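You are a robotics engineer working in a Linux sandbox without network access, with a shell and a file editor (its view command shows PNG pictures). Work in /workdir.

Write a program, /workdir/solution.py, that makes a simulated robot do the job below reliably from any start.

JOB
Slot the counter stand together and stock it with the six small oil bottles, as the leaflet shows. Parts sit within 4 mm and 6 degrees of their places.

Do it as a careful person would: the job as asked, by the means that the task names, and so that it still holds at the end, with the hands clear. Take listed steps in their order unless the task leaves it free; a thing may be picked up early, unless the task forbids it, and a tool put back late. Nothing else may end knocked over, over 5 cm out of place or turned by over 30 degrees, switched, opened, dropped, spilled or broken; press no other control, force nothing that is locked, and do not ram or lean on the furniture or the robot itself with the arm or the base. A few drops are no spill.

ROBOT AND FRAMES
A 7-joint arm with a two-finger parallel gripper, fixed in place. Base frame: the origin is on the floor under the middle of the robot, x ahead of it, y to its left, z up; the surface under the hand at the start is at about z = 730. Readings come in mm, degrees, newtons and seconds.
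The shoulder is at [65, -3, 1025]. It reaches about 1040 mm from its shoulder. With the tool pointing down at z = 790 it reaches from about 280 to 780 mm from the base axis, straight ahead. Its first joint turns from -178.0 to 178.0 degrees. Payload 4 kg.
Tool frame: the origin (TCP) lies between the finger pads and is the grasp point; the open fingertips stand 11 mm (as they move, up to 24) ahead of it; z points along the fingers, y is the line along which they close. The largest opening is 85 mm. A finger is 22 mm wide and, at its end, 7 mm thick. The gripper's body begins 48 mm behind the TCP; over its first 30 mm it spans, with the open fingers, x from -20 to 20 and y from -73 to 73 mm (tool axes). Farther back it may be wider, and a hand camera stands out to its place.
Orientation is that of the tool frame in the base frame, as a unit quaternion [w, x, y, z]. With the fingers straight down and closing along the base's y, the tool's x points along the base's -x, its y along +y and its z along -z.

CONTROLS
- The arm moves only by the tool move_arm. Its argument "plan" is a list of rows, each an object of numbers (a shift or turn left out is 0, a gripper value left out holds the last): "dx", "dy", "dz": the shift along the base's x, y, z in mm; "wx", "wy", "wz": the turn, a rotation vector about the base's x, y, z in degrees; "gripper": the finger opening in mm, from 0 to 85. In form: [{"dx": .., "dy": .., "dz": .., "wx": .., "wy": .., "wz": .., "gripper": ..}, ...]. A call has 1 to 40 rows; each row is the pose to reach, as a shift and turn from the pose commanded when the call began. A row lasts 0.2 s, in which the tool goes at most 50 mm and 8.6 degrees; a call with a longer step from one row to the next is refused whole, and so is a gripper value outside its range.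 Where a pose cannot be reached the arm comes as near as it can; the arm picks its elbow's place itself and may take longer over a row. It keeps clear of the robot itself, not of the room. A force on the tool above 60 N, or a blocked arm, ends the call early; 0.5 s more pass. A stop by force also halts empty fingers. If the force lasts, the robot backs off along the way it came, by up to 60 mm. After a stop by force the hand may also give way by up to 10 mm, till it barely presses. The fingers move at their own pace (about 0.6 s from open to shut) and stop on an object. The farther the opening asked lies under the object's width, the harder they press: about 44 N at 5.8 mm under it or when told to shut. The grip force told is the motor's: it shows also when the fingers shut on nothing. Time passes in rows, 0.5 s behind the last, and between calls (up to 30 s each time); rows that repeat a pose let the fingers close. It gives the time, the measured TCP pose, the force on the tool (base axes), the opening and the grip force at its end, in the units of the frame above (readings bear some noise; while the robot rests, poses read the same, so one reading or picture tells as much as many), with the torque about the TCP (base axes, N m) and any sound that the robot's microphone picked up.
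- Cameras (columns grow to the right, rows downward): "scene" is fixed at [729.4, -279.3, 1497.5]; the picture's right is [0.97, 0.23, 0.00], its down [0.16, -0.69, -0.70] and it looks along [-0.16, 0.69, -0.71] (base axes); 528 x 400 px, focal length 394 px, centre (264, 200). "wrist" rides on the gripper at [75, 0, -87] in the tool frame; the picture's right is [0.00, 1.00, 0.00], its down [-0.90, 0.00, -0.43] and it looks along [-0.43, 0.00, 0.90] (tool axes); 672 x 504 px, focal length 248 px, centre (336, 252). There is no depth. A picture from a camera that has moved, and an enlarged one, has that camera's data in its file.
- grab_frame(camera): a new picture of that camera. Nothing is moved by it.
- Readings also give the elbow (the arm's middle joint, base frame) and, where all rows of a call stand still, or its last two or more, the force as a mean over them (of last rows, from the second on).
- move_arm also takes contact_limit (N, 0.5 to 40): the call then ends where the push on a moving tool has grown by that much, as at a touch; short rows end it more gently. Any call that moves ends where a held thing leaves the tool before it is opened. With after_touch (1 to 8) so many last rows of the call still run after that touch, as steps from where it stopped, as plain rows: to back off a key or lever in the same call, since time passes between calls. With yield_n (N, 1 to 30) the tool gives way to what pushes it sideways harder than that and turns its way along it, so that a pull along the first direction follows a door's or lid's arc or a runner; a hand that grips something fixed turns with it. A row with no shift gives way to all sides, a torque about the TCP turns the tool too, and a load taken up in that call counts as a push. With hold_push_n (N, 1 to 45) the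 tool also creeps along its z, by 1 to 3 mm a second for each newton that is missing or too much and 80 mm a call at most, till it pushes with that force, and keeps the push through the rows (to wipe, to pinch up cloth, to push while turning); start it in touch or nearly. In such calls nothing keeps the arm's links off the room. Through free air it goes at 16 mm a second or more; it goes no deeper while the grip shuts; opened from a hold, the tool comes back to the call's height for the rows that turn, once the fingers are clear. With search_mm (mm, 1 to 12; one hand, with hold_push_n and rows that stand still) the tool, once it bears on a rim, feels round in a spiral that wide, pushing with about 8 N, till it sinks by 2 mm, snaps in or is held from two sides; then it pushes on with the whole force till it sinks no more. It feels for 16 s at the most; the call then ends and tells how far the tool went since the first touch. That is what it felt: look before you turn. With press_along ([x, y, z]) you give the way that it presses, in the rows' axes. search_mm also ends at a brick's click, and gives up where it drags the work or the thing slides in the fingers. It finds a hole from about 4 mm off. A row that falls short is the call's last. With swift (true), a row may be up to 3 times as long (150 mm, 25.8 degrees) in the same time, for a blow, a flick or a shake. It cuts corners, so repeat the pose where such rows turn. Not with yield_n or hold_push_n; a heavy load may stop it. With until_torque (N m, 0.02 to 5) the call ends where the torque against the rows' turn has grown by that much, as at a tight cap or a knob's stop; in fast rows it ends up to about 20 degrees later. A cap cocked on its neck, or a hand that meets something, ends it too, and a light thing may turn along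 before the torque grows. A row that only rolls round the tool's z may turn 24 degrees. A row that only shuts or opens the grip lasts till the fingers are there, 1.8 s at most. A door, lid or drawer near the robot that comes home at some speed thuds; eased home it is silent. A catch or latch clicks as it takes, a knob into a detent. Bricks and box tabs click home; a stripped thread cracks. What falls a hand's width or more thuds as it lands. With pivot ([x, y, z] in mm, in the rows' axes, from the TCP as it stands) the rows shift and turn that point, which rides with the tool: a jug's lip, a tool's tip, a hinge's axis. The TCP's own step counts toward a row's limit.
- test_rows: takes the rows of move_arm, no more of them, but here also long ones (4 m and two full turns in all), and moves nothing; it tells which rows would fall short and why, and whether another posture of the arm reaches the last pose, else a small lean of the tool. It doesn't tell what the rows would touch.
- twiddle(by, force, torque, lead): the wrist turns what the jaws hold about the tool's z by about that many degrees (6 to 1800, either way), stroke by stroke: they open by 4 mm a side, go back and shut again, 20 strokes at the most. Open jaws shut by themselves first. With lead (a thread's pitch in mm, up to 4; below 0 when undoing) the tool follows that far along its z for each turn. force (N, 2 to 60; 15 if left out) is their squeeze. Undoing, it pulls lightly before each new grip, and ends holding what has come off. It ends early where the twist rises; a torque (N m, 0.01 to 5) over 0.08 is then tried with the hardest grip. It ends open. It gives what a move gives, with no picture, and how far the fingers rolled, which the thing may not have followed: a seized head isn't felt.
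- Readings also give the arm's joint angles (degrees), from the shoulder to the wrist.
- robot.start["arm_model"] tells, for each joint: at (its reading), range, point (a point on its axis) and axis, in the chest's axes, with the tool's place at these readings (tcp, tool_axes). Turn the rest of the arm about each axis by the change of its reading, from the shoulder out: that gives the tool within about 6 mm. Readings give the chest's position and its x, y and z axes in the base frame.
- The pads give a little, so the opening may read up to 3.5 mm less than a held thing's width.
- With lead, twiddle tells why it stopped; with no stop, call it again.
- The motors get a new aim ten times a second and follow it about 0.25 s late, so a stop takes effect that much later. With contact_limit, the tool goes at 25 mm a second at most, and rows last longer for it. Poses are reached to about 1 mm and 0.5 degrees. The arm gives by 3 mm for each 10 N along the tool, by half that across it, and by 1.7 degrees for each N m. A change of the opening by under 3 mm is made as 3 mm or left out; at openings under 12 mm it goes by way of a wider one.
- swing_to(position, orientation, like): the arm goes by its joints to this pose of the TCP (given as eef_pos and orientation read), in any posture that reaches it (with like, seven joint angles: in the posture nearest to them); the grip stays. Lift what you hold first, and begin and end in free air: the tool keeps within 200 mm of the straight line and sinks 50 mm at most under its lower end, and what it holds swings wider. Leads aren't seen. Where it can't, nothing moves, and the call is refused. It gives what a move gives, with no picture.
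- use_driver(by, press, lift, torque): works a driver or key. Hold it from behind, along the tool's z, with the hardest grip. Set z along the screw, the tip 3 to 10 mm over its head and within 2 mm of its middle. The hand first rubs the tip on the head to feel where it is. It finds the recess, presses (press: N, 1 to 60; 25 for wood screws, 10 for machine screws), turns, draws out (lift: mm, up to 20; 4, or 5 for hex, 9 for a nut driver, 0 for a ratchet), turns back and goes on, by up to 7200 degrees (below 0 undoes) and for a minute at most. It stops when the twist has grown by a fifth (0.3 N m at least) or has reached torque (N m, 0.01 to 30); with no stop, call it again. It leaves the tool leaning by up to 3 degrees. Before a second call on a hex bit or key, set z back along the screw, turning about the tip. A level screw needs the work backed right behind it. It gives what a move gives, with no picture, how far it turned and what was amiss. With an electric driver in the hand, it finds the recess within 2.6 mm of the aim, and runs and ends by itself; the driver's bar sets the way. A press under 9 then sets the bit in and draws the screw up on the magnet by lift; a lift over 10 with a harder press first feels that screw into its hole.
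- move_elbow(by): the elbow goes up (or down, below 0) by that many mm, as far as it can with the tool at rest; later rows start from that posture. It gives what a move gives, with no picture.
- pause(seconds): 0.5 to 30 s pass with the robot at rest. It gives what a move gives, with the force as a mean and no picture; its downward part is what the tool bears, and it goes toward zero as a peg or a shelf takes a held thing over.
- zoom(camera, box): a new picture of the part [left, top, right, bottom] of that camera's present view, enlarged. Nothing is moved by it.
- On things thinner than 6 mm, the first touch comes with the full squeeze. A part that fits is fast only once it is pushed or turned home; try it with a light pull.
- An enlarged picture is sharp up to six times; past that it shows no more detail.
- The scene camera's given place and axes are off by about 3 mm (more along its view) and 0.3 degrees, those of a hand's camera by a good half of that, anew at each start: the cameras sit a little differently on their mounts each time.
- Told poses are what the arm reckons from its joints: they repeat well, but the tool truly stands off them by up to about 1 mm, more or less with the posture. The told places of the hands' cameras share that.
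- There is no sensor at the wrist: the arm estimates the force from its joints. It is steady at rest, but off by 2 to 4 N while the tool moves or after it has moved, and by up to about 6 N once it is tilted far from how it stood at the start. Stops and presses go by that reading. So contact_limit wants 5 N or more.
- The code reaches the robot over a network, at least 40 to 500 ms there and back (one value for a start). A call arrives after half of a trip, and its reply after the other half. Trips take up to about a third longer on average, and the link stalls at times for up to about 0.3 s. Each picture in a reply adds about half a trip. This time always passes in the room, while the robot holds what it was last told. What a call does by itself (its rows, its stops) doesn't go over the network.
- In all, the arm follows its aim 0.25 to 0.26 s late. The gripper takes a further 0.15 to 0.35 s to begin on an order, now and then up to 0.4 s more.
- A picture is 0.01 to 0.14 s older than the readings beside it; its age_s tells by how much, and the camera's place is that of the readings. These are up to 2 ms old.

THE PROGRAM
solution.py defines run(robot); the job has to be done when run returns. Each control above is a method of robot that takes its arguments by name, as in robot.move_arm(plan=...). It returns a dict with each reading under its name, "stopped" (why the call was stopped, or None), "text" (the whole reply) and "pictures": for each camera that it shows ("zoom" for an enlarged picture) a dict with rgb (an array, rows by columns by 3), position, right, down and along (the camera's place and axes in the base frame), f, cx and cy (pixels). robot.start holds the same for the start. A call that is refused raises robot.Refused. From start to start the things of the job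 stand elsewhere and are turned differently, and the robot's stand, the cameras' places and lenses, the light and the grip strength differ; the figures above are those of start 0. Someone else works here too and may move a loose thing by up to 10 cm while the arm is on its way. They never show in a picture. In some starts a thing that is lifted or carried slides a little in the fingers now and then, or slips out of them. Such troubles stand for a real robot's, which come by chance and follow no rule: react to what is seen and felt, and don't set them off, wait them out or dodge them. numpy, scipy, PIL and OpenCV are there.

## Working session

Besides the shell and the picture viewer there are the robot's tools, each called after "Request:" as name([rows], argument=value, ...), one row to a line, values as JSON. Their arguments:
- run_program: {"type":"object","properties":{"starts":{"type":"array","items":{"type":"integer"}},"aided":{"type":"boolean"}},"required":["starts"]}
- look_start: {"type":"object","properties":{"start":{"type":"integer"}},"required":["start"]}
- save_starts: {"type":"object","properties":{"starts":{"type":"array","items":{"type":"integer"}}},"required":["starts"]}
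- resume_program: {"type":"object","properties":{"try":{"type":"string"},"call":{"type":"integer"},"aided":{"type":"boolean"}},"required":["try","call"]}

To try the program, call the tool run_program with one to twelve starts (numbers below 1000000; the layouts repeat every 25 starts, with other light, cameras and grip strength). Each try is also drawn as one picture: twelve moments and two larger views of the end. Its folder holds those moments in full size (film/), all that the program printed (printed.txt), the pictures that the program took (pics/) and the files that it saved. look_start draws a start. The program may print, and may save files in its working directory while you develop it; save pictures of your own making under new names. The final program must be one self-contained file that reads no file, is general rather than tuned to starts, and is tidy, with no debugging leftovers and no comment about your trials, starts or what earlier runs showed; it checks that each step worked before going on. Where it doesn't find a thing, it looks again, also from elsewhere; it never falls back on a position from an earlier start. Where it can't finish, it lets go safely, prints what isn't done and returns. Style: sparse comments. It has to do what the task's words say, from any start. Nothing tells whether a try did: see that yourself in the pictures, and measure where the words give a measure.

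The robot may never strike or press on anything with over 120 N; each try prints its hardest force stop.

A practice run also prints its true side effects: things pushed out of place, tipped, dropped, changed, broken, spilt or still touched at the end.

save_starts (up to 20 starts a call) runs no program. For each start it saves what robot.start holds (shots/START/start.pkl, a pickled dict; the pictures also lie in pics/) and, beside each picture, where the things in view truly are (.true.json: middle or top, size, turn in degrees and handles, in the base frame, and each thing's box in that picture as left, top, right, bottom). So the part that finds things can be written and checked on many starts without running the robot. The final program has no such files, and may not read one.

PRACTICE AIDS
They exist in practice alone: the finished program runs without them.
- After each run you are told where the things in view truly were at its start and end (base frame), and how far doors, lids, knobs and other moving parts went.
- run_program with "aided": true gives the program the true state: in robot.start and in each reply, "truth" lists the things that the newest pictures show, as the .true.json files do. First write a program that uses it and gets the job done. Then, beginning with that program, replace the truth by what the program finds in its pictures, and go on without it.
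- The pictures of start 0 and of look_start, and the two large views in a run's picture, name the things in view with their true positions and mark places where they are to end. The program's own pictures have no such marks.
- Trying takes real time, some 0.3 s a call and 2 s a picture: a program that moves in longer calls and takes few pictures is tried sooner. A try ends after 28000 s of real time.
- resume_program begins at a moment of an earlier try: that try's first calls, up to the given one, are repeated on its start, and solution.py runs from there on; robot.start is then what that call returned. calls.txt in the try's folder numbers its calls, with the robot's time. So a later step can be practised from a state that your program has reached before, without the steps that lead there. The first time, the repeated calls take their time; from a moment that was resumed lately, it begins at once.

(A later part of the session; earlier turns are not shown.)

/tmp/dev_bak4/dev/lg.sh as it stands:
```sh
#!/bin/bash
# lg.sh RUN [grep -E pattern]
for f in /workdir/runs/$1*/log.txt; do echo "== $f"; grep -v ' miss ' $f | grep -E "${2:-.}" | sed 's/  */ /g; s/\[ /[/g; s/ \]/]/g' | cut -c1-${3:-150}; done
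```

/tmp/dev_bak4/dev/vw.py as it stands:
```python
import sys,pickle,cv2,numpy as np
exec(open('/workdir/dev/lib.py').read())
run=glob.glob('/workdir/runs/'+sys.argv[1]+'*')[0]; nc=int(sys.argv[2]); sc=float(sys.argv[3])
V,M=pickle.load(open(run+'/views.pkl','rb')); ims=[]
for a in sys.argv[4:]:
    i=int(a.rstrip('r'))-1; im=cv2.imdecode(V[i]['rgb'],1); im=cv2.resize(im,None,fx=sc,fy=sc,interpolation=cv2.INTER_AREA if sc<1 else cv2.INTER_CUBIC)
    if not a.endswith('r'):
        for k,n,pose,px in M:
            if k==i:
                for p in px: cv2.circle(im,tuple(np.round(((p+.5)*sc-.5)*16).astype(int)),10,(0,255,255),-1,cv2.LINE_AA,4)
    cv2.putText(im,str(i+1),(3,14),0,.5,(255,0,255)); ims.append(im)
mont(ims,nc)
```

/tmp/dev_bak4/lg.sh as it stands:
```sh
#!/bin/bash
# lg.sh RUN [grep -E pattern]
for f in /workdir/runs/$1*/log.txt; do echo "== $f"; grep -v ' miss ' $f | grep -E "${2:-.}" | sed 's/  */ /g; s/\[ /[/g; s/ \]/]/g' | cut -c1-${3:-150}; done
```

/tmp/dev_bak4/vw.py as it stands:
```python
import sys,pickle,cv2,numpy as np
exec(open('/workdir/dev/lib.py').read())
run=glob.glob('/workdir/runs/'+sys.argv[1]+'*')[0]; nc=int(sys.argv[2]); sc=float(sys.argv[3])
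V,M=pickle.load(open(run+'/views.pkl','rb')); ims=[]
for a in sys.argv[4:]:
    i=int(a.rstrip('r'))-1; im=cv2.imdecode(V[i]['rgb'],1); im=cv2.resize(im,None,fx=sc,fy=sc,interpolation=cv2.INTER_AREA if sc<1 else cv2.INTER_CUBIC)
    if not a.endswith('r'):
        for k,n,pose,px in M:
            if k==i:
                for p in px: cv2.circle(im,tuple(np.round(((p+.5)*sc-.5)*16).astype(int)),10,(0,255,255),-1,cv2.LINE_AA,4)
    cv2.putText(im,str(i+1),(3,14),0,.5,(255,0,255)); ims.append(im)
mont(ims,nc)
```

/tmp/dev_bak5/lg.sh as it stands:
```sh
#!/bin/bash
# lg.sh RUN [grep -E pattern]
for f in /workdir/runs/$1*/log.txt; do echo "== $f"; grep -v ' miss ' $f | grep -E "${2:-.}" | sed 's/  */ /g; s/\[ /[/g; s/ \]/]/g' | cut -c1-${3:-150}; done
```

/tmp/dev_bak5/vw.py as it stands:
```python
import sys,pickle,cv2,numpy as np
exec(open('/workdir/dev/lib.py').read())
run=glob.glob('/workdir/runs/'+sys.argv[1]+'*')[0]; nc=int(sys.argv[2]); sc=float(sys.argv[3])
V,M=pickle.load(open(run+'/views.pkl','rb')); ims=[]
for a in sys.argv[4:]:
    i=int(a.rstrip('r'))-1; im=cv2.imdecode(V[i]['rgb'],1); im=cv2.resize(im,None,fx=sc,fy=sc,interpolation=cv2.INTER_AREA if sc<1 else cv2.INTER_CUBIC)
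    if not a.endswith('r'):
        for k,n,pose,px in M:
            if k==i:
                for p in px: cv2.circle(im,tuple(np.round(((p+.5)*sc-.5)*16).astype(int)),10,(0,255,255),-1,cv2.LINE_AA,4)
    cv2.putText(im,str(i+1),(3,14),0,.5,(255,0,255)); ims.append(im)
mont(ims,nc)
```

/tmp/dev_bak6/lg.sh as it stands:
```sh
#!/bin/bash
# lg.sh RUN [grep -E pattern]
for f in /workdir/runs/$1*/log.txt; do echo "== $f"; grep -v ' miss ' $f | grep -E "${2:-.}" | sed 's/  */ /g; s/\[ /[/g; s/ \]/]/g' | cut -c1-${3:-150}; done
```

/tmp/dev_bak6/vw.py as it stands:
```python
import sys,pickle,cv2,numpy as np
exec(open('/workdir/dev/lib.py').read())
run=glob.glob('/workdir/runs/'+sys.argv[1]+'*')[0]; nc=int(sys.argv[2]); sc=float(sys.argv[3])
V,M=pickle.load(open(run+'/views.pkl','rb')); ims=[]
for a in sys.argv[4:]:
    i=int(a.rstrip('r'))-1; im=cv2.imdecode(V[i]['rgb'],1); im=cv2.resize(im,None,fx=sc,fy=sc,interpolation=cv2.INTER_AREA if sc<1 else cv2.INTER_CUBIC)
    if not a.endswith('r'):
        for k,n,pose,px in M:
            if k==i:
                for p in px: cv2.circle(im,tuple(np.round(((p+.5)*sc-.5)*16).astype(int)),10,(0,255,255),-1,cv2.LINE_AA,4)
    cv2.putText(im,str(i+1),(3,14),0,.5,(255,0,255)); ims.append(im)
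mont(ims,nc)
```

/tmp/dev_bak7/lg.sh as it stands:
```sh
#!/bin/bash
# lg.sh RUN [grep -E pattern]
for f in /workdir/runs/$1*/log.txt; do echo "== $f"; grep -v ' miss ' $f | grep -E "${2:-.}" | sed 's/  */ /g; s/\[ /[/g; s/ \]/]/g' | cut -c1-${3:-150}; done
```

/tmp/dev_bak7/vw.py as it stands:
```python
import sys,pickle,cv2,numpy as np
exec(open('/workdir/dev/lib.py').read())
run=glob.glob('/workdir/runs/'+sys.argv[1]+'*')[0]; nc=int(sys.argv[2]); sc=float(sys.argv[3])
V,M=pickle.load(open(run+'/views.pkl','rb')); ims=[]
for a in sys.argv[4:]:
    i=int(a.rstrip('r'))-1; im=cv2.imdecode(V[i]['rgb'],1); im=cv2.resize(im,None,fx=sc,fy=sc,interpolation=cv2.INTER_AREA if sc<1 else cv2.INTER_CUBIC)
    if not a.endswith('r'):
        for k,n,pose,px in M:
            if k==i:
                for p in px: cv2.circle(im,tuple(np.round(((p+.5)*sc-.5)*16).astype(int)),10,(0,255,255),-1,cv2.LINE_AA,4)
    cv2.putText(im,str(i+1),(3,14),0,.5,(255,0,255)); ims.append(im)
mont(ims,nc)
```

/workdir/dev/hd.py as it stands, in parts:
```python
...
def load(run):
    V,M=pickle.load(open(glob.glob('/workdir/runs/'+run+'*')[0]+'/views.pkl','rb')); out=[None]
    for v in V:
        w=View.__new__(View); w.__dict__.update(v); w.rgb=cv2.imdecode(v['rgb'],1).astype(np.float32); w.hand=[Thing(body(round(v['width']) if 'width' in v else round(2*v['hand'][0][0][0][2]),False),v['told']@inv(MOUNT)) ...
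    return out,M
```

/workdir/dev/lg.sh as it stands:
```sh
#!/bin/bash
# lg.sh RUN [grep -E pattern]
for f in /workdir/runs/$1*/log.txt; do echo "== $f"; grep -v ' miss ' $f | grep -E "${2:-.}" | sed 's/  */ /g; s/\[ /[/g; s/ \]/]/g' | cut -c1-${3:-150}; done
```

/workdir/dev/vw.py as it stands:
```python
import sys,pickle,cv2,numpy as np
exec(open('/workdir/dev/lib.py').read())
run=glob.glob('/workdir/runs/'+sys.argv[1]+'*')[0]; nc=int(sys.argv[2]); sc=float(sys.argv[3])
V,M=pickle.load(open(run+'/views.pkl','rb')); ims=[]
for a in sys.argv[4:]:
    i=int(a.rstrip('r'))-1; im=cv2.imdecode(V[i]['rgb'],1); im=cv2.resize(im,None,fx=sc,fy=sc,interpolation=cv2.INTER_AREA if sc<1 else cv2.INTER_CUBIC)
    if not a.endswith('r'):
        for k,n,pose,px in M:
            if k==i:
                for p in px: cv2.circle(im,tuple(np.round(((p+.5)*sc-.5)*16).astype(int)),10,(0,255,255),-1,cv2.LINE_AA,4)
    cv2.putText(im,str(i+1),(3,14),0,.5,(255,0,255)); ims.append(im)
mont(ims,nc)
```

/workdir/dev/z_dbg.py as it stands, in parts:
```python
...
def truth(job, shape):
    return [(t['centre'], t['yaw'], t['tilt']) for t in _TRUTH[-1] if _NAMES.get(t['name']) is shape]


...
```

```bash
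cd /workdir; dev/lg.sh 033_start33 'X DROP|X LIES|X GIVE|TROUBLE|stage (drag|end|aside|lodged)|examined|dragged|AMISS' 150 | sed -E 's/examined ([a-z ]+) \[([^]]*)\]/EX \1 <\2>/' | python3 -c "
import sys,re
for l in sys.stdin:
    if 'TROUBLE dropped' in l: continue
    print(re.sub(r'<(.*?)>',lambda m:str(max(map(float,m[1].split()))),l.strip())[:125])"
```

```text
== /workdir/runs/033_start33/log.txt
[52|252] TROUBLE the shelf is not where it was None
[74|341] X DROP green rail 3 15 [696.65 29.49 834.]
[74|344] X LIES green price rail [752.0, -13.0, 733.0] 40.0 90 in stand [304. -72. 3.]
[87|386] EX green rail 1.83 [749.82 -12.6 733.44] [-0. 1. 0.08] err [-1.4 -0.3 -1.7] tilt 90
[90|395] stage aside green rail 2
[99|435] EX green rail 1.92 [490.11 61.52 733.36] [0. 1. -0.01] err [-0.8 -0.3 1.8] tilt 90
[99|435] stage end green rail 3
[108|477] EX green rail 1.53 [312.87 348.08 847.81] [0.92 -0.38 -0.01] err [-0.5 -1.6 -1.3] tilt 9
[108|477] stage aside green rail 4
[123|554] X DROP yellow rail 11 16 [458.74 245.58 893.52]
[123|557] X LIES yellow price rail [436.0, 131.0, 733.0] -14.0 90 in stand [-29. -172. 3.]
[136|599] EX yellow rail 1.72 [434. 131.14 732.79] [0. -1. 0.03] err [-2. -0.2 -0.3] tilt 90
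[139|608] stage end yellow rail 2
[148|652] EX yellow rail 1.53 [315.59 348.2 847.83] [0.93 -0.37 -0.01] err [-0.3 -1.2 -0.8] tilt
[148|652] stage aside yellow rail 3
[162|728] X DROP green bottle 5 19 [827.14 182.39 917.85]
[162|731] X LIES small coconut oil bottle [895.0, 218.0, 749.0] -62.0 90 in stand [259. 196. 19.]
[175|773] EX green bottle 1.35 [894.01 218.62 749.92] [0.35 0.93 -0.06] err [-1.3 -0.5 0.6] tilt 90
[178|782] stage drag green bottle [-66.06 -35.51 0.] 12 lean 35
[178|791] dragged [-65.18 -34.75 -1.22] [0.9 -1.1 3.3]
[182|808] EX green bottle 1.29 [828.4 181.58 748.69] [-1. 0. -0.06] err [-0.3 -0.8 0.2] tilt 90
[182|808] stage drag green bottle [-39.61 -21.35 0.] 12 lean 20
[182|817] dragged [-38.72 -20.38 -0.1] [1.9 -1.1 3.8]
[186|834] EX green bottle 1.45 [788.48 159.63 749.61] [-0.34 0.94 -0.05] err [-1. -1. 1.1] tilt 90
[186|834] stage drag green bottle [39.63 21.32 0.] 12 lean 20
[186|843] dragged [39.88 20.78 -0.71] [-3.4 -3.1 5.7]
[190|860] EX green bottle 1.3 [827.51 180.29 749.01] [-0.34 -0.94 -0.06] err [0.5 -0.2 0.3] tilt 90
[190|860] stage drag green bottle [-13.21 -7.11 0.] 12 lean 20
[190|869] dragged [-12.33 -7.32 -0.14] [-0.1 0.8 3.1]
[194|886] EX green bottle 1.32 [814.64 173.22 749.35] [0.41 -0.91 -0.09] err [0.7 0.6 1.1] tilt 90
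[194|886] stage drag green bottle [13.2 7.12 0.] 12 lean 20
[194|895] dragged [13.32 7.31 -0.63] [-2.8 -2.7 3.1]
[198|912] EX green bottle 1.42 [827.11 180.06 749.54] [-0.02 1. -0.08] err [-1.3 -0.5 0.3] tilt 90
[198|912] stage drag green bottle [-13.21 -7.11 0.] 12 lean 20
[198|921] dragged [-12.13 -6.47 -0.24] [-0.5 -0.9 2.3]
[202|938] EX green bottle 1.33 [813.79 172.39 748.66] [-0.35 -0.94 -0.07] err [0.7 -0.7 0.9] tilt 90
[202|938] X GIVE UP green bottle
[202|938] stage drag green bottle [13.22 7.09 0.] 12 lean 20
[202|947] dragged [13.95 6.18 -0.09] [-1.8 -1.8 5.8]
[206|964] EX green bottle 1.39 [826.49 178.62 749.1] [-0.35 -0.93 -0.08] err [0.8 -0.2 0.2] tilt 90
[206|964] stage drag green bottle [13.22 7.09 0.] 12 lean 20
[206|973] dragged [13. 6.8 -0.17] [-2.7 -2.8 4.]
[210|990] EX green bottle 1.48 [839.69 185.24 749.61] [-0.41 0.91 -0.06] err [-0.5 -0.8 1.1] tilt 90
[210|990] stage drag green bottle [-13.24 -7.06 0.] 12 lean 35
[210|999] dragged [-12. -5.99 -0.84] [0. -1.3 2.6]
[214|1016] EX green bottle 1.44 [826.38 178.42 749.27] [0.35 0.93 -0.07] err [-0.7 0. 0.4] tilt 90
[214|1016] stage drag green bottle [-13.25 -7.03 0.] 12 lean 20
[214|1025] dragged [-12.28 -5.7 -0.47] [0.3 -1.5 3.7]
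[218|1042] EX green bottle 1.35 [812.47 172.12 749.64] [-0.39 -0.92 -0.07] err [1. 0.2 1.3] tilt 90
[218|1042] stage drag green bottle [-13.24 -7.06 0.] 12 lean 20
[218|1051] dragged [-10.99 -5.82 -1.14] [1.3 0.1 3.7]
[222|1068] EX green bottle 1.37 [799.2 165.71 748.63] [0.38 0.92 -0.07] err [-0.8 0.7 0.3] tilt 90
[222|1068] stage drag green bottle [39.73 21.14 0.] 12 lean 20
[222|1077] dragged [39.38 20.34 0.33] [-2.3 -0.8 3.9]
[226|1094] EX green bottle 1.38 [837.99 185.88 748.93] [-0.71 0.7 -0.07] err [-1. -0.8 0.5] tilt 90
[231|1122] stage drag green bottle [-13.23 -7.08 0.] 12 lean 35
[231|1131] dragged [-12.9 -6.11 0.09] [-0.9 -2.2 3.2]
[235|1148] EX green bottle 1.38 [824.08 178.34 749.58] [-0.35 0.94 -0.06] err [-0.5 -0.8 0.7] tilt 90
[235|1148] stage drag green bottle [13.23 7.08 0.] 12 lean 20
[235|1157] dragged [13.21 6.74 -0.9] [-1.3 -2.3 3.9]
[239|1174] EX green bottle 1.34 [836.79 185.17 749.39] [0.36 0.93 -0.08] err [-1.6 0.3 0.5] tilt 90
[239|1174] stage drag green bottle [-13.22 -7.09 0.] 12 lean 20
[239|1183] dragged [-12.01 -5.3 -0.03] [1. 0.1 2.2]
[243|1200] EX green bottle 1.39 [822.88 178.9 749.18] [-0.42 -0.9 -0.08] err [0.4 -0.1 1.] tilt 90
[243|1200] stage drag green bottle [13.21 7.11 0.] 12 lean 20
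[243|1209] dragged [13.03 6.16 0.03] [-3.1 -2.4 5.2]
[247|1226] EX green bottle 1.35 [835.29 185.52 749.26] [0.75 0.66 -0.07] err [-0.7 0.4 0.4] tilt 90
[247|1226] stage drag green bottle [-39.68 -21.22 0.] 12 lean 20
[247|1235] dragged [-37.81 -19.99 -0.75] [0.7 -1.3 3.8]
[251|1252] EX green bottle 1.35 [795.53 164.72 749.41] [0.41 0.91 -0.07] err [-1.3 0.2 1.] tilt 90
[251|1252] stage drag green bottle [-13.22 -7.09 0.] 12 lean 20
[251|1261] dragged [-11.67 -6.34 -0.54] [0.6 -1.6 4.6]
[255|1278] EX green bottle 1.23 [782.96 158.03 749.36] [-1. 0. -0.06] err [0.3 -0.5 0.9] tilt 90
[255|1278] stage drag green bottle [13.19 7.14 0.] 12 lean 20
[255|1287] dragged [13.12 6.86 -0.59] [-3.7 -2.8 2.4]
[259|1304] EX green bottle 1.3 [795.15 164.36 748.84] [-1. -0. -0.07] err [-0.2 -0.7 0.6] tilt 90
[259|1304] X GIVE UP green bottle
[261|1320] X DROP yellow bottle 1 11 [485.71 430.3 831.76]
[261|1323] X LIES small coconut oil bottle [796.0, 164.0, 749.0] -62.0 90 in stand [221. 90. 19.]
[285|1434] X DROP yellow bottle 16 22 [493.52 255.83 966.64]
[285|1437] X LIES small palm oil bottle [427.0, 383.0, 749.0] 143.0 90 in stand [-202. 11. 19.]
[285|1437] X LIES small coconut oil bottle [796.0, 164.0, 749.0] -62.0 90 in stand [220. 90. 19.]
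[298|1479] EX yellow bottle 1.34 [424.72 382.25 749.1] [0.38 0.92 -0.07] err [1.2 -0.8 -1.9] tilt 90
[301|1488] stage aside yellow bottle 2
[302|1500] TROUBLE the yellow bottle was not gripped None
[315|1542] EX yellow bottle 1.27 [424.02 381.38 749.37] [-0.38 -0.92 -0.] err [-0.4 0.6 -2.5] tilt 90
[318|1551] stage aside yellow bottle 3
[333|1652] X DROP sign board 9 16 [647.76 189.76 955.02]
[333|1655] X LIES sign board [653.0, 114.0, 756.0] 50.0 86 in stand [146. -42. 26.]
[333|1655] X LIES small coconut oil bottle [815.0, 133.0, 749.0] -60.0 90 in stand [256. 79. 19.]
[346|1697] EX sign board 1.42 [651.11 114.79 755.97] [0.01 -0.99 0.1] err [-0.6 0.2 2.] tilt 86
[349|1706] stage drag sign board [-34.47 -28.93 0.] 12 lean 35
[349|1715] dragged [-34.2 -28.25 -0.68] [-0.6 -1.4 2.8]
[353|1732] EX sign board 1.43 [616.83 86.01 755.9] [0. -0.99 0.13] err [-0.8 1. 0.8] tilt 85
[353|1732] stage end sign board 3
[356|1749] TROUBLE a part slipped out of the fingers ('sign board', array([556.27, 163.34, 925.35]))
[356|1752] X LIES sign board [582.0, 147.0, 733.0] 51.0 90 in stand [71. -61. 3.]
[356|1752] X LIES small coconut oil bottle [815.0, 133.0, 749.0] -60.0 90 in stand [256. 82. 19.]
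[361|1770] TROUBLE the stand was not found again None
[366|1788] TROUBLE the stand was not found again None
[371|1806] TROUBLE the stand was not found again None
[376|1824] TROUBLE the stand was not found again None
[381|1842] TROUBLE the stand was not found again None
[386|1860] TROUBLE the stand was not found again None
[386|1860] X GIVE UP sign board
[391|1878] TROUBLE the stand was not found again None
[399|1905] TROUBLE the stand is not where it was None
[404|1923] TROUBLE the stand was not found again None
[409|1941] TROUBLE the stand was not found again None
[414|1959] TROUBLE the stand was not found again None
[419|1977] TROUBLE the stand was not found again None
[424|1995] TROUBLE the stand was not found again None
[429|2013] TROUBLE the stand was not found again None
[434|2031] TROUBLE the stand was not found again None
[439|2049] TROUBLE the stand was not found again None
[444|2067] TROUBLE the stand was not found again None
[449|2085] TROUBLE the stand was not found again None
```

```bash
cd /workdir; sed 's/  */ /g; s/\[ /[/g; s/ \]/]/g' runs/033_start33/log.txt | awk '/^\[353\|1732\] stage end/,/^\[361\|/' | cut -c1-230 | head -30; echo; sed 's/  */ /g; s/\[ /[/g; s/ \]/]/g' runs/033_start27/log.txt | awk '/^\[264\|1210\] examined/,/^\[268\|1226\] TROUBLE/' | cut -c1-200 | head -40
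```

```text
[353|1732] stage end sign board 3
[353|1733] miss [-0.58 0.2 0.38] [-0.23 0.01 -0.1] F [-0.4 -1. -0.7] [0.27, 0.25, -0.09] j [7.2, 39.5, -4.3, 41.5, 3.1, 94.1, -1.3] 
[353|1734] fingers 30 30.1 
[353|1735] swing [7.3, 23.2, -2.1, 68.8, 0.8, 87.7, -0.4] [9. 23. 0. 69. 0. 88. 0.] [-0.01 0.58 -0.58 -0.03 0.34 -0.12] 
[353|1735] pick sign board [55.47 -20.31 27.5] lean 31 [-7. 42. 0. 117. -97. 21. 152.]
[353|1736] fingers 75.0 75.3 
[353|1736] arc 103 [-7. 36. 0. 117. -80. 21. 133.]
[353|1737] miss [0.22 0.74 -0.35] [-0.25 0.31 -0.18] F [-0.2 -0.8 -0.8] [0.16, 0.29, 0.07] j [-27.4, 28.8, -19.5, 90.7, -30.4, 62.8, 72.4] 
[353|1738] miss [-0.7 0.83 -0.69] [-0.34 0.39 0.05] F [-1.6 -1.8 -0.2] [0.4, 0.15, 0.07] j [-21.8, 26.6, -21.0, 111.6, -27.7, 22.3, 80.1] 
[353|1739] miss [-0.2 0.53 -0.79] [-0.34 0.39 0.05] F [0.1 -0.9 0.1] [0.34, 0.4, 0.28] j [-26.2, 39.7, -28.3, 115.9, -27.9, 5.8, 86.1] 
[354|1741] sight [0.54 -0.52 0. -0. -0. -0.] 0.81 err [-1.3 1.1 1.3] tilt 85
[354|1742] miss [0.31 0.41 -0.35] [-0.39 0.25 0.02] F [1.2 -1.7 -0.8] [0.4, 0.38, 0.17] j [-26.5, 40.6, -28.7, 116.0, -27.7, 4.9, 86.4] 
[354|1743] miss [0.07 0.51 -0.] [-0.39 0.25 0.02] F [0.3 -1. 0.3] [0.26, 0.42, 0.12] j [-27.9, 47.2, -30.5, 115.9, -25.6, -0.9, 87.6] 
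[356|1746] sight [-0.98 -0.14 -0. -0. -0. 0.03] 0.89 err [-0.3 1.1 1.4] tilt 85
[356|1747] fingers 0 55.2 
[356|1747] width 55.2 [-1. -2.4 -0.2] 38.2
[356|1748] miss [-0. 0.44 -0.49] [-0.07 0.4 0.01] F [-1.2 -0.9 -1.3] [0.31, 0.12, -0.2] j [-27.7, 43.5, -30.0, 116.1, -26.0, 2.6, 86.2] 
[356|1748] arc 88 [15. 46. 0. 88. -45. 91. -36.]
[356|1749] miss [50.22 -62.26 -98.9] [-8.15 -29.75 8.44] F [-1.3 -2.7 0.3] [0.36, 0.22, 0.06] j [-36.2, 32.7, -32.8, 111.6, -45.4, 41.7, 70.7] stopped in row 25: the held thing left the tool; the commanded pose is now the measured
[356|1749] TROUBLE a part slipped out of the fingers ('sign board', array([556.27, 163.34, 925.35]))
[356|1752] X LIES sign board [582.0, 147.0, 733.0] 51.0 90 in stand [71. -61. 3.]
[356|1752] X LIES small coconut oil bottle [815.0, 133.0, 749.0] -60.0 90 in stand [256. 82. 19.]
[356|1753] miss [0.4 -0.3 0.08] [-0.27 0.08 -0.03] F [-0.5 -1.3 0.1] [0.05, 0.21, 0.02] j [-36.6, 17.9, -31.1, 97.5, -40.5, 64.0, 51.5] 
[356|1754] fingers 30 30.1 
[356|1755] swing [14.9, 23.3, -0.3, 68.8, 0.1, 87.8, -0.1] [15. 23. 0. 69. 0. 88. 0.] [0.31 -0.49 -0.18 -0.02 0.11 0.26] 
[356|1756] miss [0.04 -1.01 -0.42] [-0.13 0.15 0.21] F [-1.4 0. -0.1] [0.08, 0.02, -0.02] j [-4.1, 23.4, 8.1, 70.6, -4.0, 71.2, 3.3] 
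[357|1759] miss [0.02 -0.49 0.28] [-0.08 0.28 0.02] F [-1.6 -0.6 0.1] [0.16, 0.19, -0.12] j [6.8, 32.3, 3.3, 62.6, -2.6, 53.6, 1.8] 
[358|1762] miss [-0.4 -0.71 0.37] [0.16 -0.04 0.22] F [-1.8 -0.5 -0.4] [0.26, 0.18, 0.02] j [22.7, 23.4, -3.4, 70.7, 1.4, 70.8, -0.5] 
[359|1765] miss [-0.07 -0.24 -0.44] [-0.06 -0.26 0.17] F [-1.1 -0.8 0.3] [0.17, 0.21, -0.13] j [40.3, 32.4, -9.0, 63.2, 7.0, 52.7, -3.7] 
[360|1768] miss [-0.58 0.08 0.53] [-0.04 -0.11 0.27] F [-0.3 -1.3 0.] [0.38, 0.25, 0.12] j [50.2, 24.2, -14.5, 70.2, 7.2, 71.4, -4.6] 

[264|1210] examined sign board [0.9 0.82 0.53 0.46 0.26 0.04 0.68 0.64 0.62 0.62] [562.2 362.12 951.9] [-0.06 -0. 1.] err [-12.7 -23.6 -4.7] tilt 3
[264|1210] guess 0.55 [1084.94 82.77 967.77] err [-512.8 -143.5 -206.] tilt 3
[264|1210] guess 0.46 [560.94 361.2 1007.01] err [-10.3 -21.8 -60.9] tilt 3
[264|1210] guess -0.07 [216.92 34.74 779.57] err [470.6 -92.1 -214.3] tilt 3
[264|1210] guess -0.17 [313.28 92.97 757.57] err [-178.7 -381.2 -94.9] tilt 3
[264|1211] miss [-0.18 0.58 0.02] [0.04 -0.04 -0.03] F [0.8 -0.2 2.6] [-0.06, 0.25, -0.03] j [74.0, -6.3, 10.6, 131.1, 43.3, 26.9, -62.4] 
[265|1214] miss [-0.01 -0.22 -0.43] [0.04 -0.04 -0.03] F [1.2 -1.4 3.4] [-0.19, 0.37, 0.04] j [80.5, -13.3, 35.0, 134.6, 36.4, 22.0, -38.5] 
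[266|1217] miss [0.09 -0.31 -0.03] [0.11 -0.05 0.14] F [1. 1.3 2.9] [-0.31, 0.44, -0.25] j [88.7, -21.0, 58.9, 133.1, 32.5, 22.4, -16.6] 
[267|1219] foot [-0.58 5.74 0. 0. 0. -0.6] 0.1
[267|1219] foot [0.07 17.74 0. 0. 0. -7.] 0.61
[267|1219] sits side panel [3.66 0.29 1.56 1.24 1.31 -0.15] 0.75 err [2. 1.3 0.] tilt 2
[267|1219] sits side panel [3.52 0.47 -0.08 1.15 0.39 -0.12] 0.78 err [1.3 0.8 0.6] tilt 1
[267|1219] sits cross brace [0.43 4.29 1.39 -0.1 0.32 -0.26] 0.45 err [-0.4 1.7 0.6] tilt 0
[267|1219] sits shelf [0.03 4.27 1.26 -3.15 0.58 -0.35] 0.46 err [-1. 0.7 -0.2] tilt 1
[267|1219] sits shelf [1.07 4.92 0.13 -0.07 0.28 -0.73] 0.74 err [-1. 1.1 0.9] tilt 0
[267|1219] sits green rail [1.27 5.04 0.73 -0.37 0.45 -0.63] 0.89 err [-1.3 1.4 0.3] tilt 1
[267|1219] sits yellow rail [0.22 4.46 2.2 -0.82 0.46 -0.35] 0.99 err [-0.9 2.1 -0.2] tilt 1
[267|1219] sits green bottle [1.38 5.76 2.5 1.11 0.62 0.] 0.74 err [-0.3 1.4 -1.3] tilt 0
[267|1219] sits green bottle [2.71 5.7 2.26 1.07 0.27 0.] 0.7 err [-0.6 1.3 -1.] tilt 0
[267|1219] sits green bottle [1.49 4.86 2.02 1.04 -0.08 0.] 0.65 err [-1. 1.2 -1.8] tilt 0
[267|1219] sits yellow bottle [-0.28 5.63 2.7 -0.5 0.67 0.] 0.89 err [-1.1 1.1 -0.4] tilt 1
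[267|1219] sits yellow bottle [0.37 5.27 2.4 -0.59 0.57 0.] 0.9 err [-0.9 1.3 -1.1] tilt 1
[267|1219] sits yellow bottle [-0.09 4.78 1.81 -0.68 0.31 0.] 0.87 err [-0.9 1.1 -0.5] tilt 1
[267|1219] lean [1.2, 1.1] si(-94,843)t2 si(96,842)t1 cr(0,787)t0 ye(-1,798)t1 gr(0,839)t1 si(2,948)t3 bo(0,813)t0 bo(-1,771)t1
[267|1219] X advance 13 sign board 2
[267|1219] plan 1.4
[267|1219] stage seat sign board 2
[267|1220] miss [-0.42 0.34 0.26] [0.02 -0.03 -0.05] F [1. 0.4 3.8] [-0.27, 0.32, -0.02] j [86.1, -26.4, 47.7, 122.5, 30.7, 39.7, -17.4] 
[267|1221] fingers 30 30.0 
[267|1222] swing [22.5, 23.6, -0.4, 68.6, 0.0, 88.0, 0.2] [23. 23. 0. 69. 0. 88. 0.] [0.41 0.42 0.64 0.16 -0.2 -0.04] 
[267|1222] pick sign board [-4. 0. 56.22] lean 13 firm [29. 47. 0. 48. -13. 86. 97.]
[267|1223] fingers 22 22.0 
[267|1224] miss [0.02 0.22 -0.13] [0.16 -0.05 -0.12] F [-0.1 0. 1.4] [-0.22, -0.21, -0.14] j [22.1, 49.2, -26.2, 35.5, 6.7, 96.9, 86.1] 
[268|1226] sight [0.22 -4.5 -0. -0. 0. 2.28] 0.14 err [-13.7 -18.6 -4.7] tilt 3
[268|1226] TROUBLE the sign board is not where it was None
```

```bash
cd /workdir; python - <<'E'
import pickle,numpy as np
for r in ('033_start27','033_start33'):
    T=pickle.load(open(f'runs/{r}/truth.pkl','rb')); last=None
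    for i,t in enumerate(T):
        f=[x for x in t if x['name']=='stand foot']
        if f and (last is None or np.abs(np.array(f[0]['centre'])-last).max()>2): last=np.array(f[0]['centre']); print(r,i+1,last,f[0]['yaw'])
E
python dev/vw.py 033_start33 3 0.6 353 354 356 357r 359r 361r
```

```text
033_start27 1 [499. 319. 740.] -55.0
033_start27 271 [517. 331. 740.] -62.0
033_start27 292 [523. 334. 740.] -64.0
033_start33 1 [581. 236. 740.] -42.0
033_start33 39 [575. 240. 740.] -42.0
033_start33 333 [572. 242. 740.] -41.0
033_start33 363 [503. 303. 740.] -39.0
```

View /tmp/m.png

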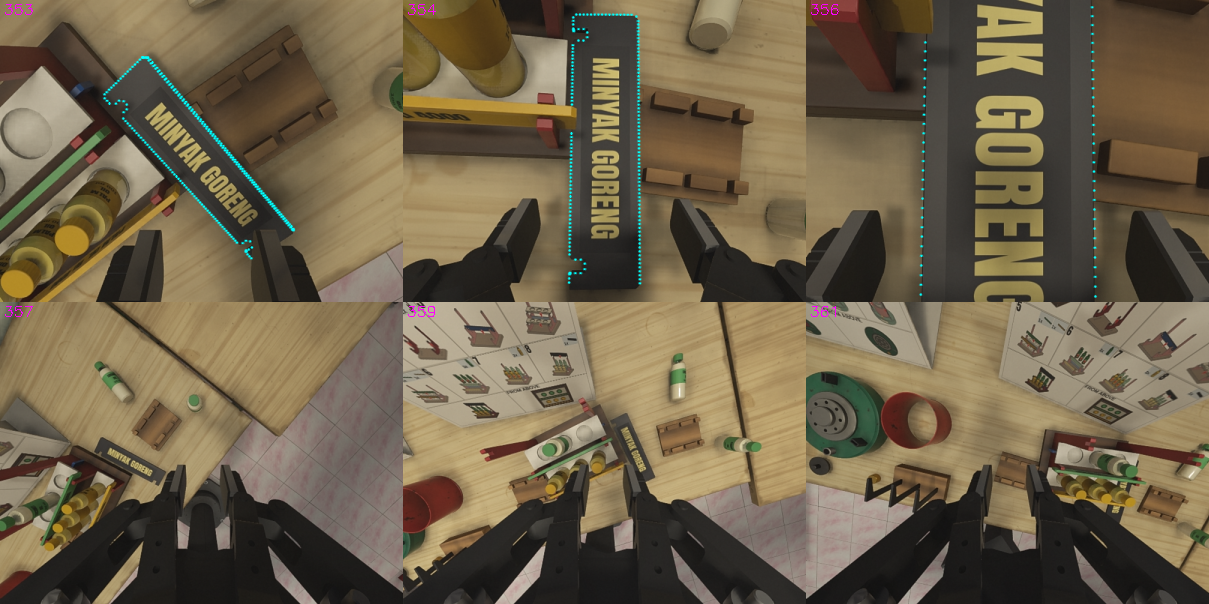

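```bash
cd /workdir; sed 's/  */ /g; s/\[ /[/g; s/ \]/]/g' runs/033_start27/log.txt | grep -E '^\[(26[0-3]|28[1-4])\|' | grep -vE 'hull|found|weak' | cut -c1-200; python dev/vw.py 033_start27 4 0.55 261 262 263 264 
```

```text
[260|1198] foot [0.12 0.09 0. 0. 0. -0.02] 0.67
[260|1198] hunt sign board
[260|1198] guess 1.24 [562.42 361.98 951.94] err [0.5 -1.1 0.1] tilt 3
[260|1199] miss [0.54 -0.05 0.23] [0.21 0.1 0.04] F [2.4 -1.7 1.9] [0.11, 0.28, 0.03] j [30.3, 24.0, 13.2, 81.7, -7.8, 54.9, 6.1] 
[261|1202] miss [-0.13 0.3 0.1] [0.08 0.02 -0.07] F [-1.1 -0.4 3.7] [-0.08, 0.0, 0.04] j [43.6, 4.3, 8.7, 109.9, -1.5, 40.9, 1.5] 
[262|1205] miss [-0.29 0.35 -0.56] [0.11 0.13 -0.14] F [1.6 -0.6 3.1] [-0.05, 0.09, -0.05] j [52.2, 24.0, 4.0, 81.5, -2.5, 54.6, 1.8] 
[263|1208] miss [0.24 -0.41 -0.73] [0.08 -0.04 0.16] F [0.1 -0.8 2.3] [-0.05, -0.11, -0.04] j [37.6, 50.0, 7.5, 31.4, -6.0, 93.9, 2.3] 
[281|1268] examined sign board [0.32 0.3 0.09 0.02 0.04 0.13 0.37 0.26 0.26 0.28] [256.72 203.86 752.34] [-0.02 0.19 0.98] err [114.3 380.9 128.5] tilt 3
[281|1268] guess 0.08 [564.03 364.8 950.76] err [-14.2 -20.2 -4.7] tilt 3
[281|1269] miss [0.37 -0.83 -0.12] [-0.13 -0.1 0.03] F [-1.1 0.4 2.5] [-0.26, -0.1, -0.05] j [26.8, 24.4, 7.4, 81.0, -4.1, 54.9, 3.3] 
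[282|1272] miss [-0.06 -0.14 -0.18] [-0.02 -0.13 -0.12] F [-0.4 -0.8 2.4] [0.01, -0.05, -0.07] j [36.3, 4.8, 0.6, 109.5, 0.0, 40.6, 0.1] 
[283|1275] miss [0.21 0.1 -0.44] [-0.05 0.2 -0.25] F [-0.4 -0.2 2.3] [-0.17, -0.14, -0.08] j [47.7, 24.6, -2.9, 80.4, 1.6, 55.2, -1.3] 
[284|1278] miss [0.38 -0.29 -0.06] [-0.04 -0.07 0.14] F [0. 0.9 1.3] [-0.39, 0.01, -0.02] j [36.2, 50.8, 1.5, 29.5, -1.2, 94.6, 0.7] 
```

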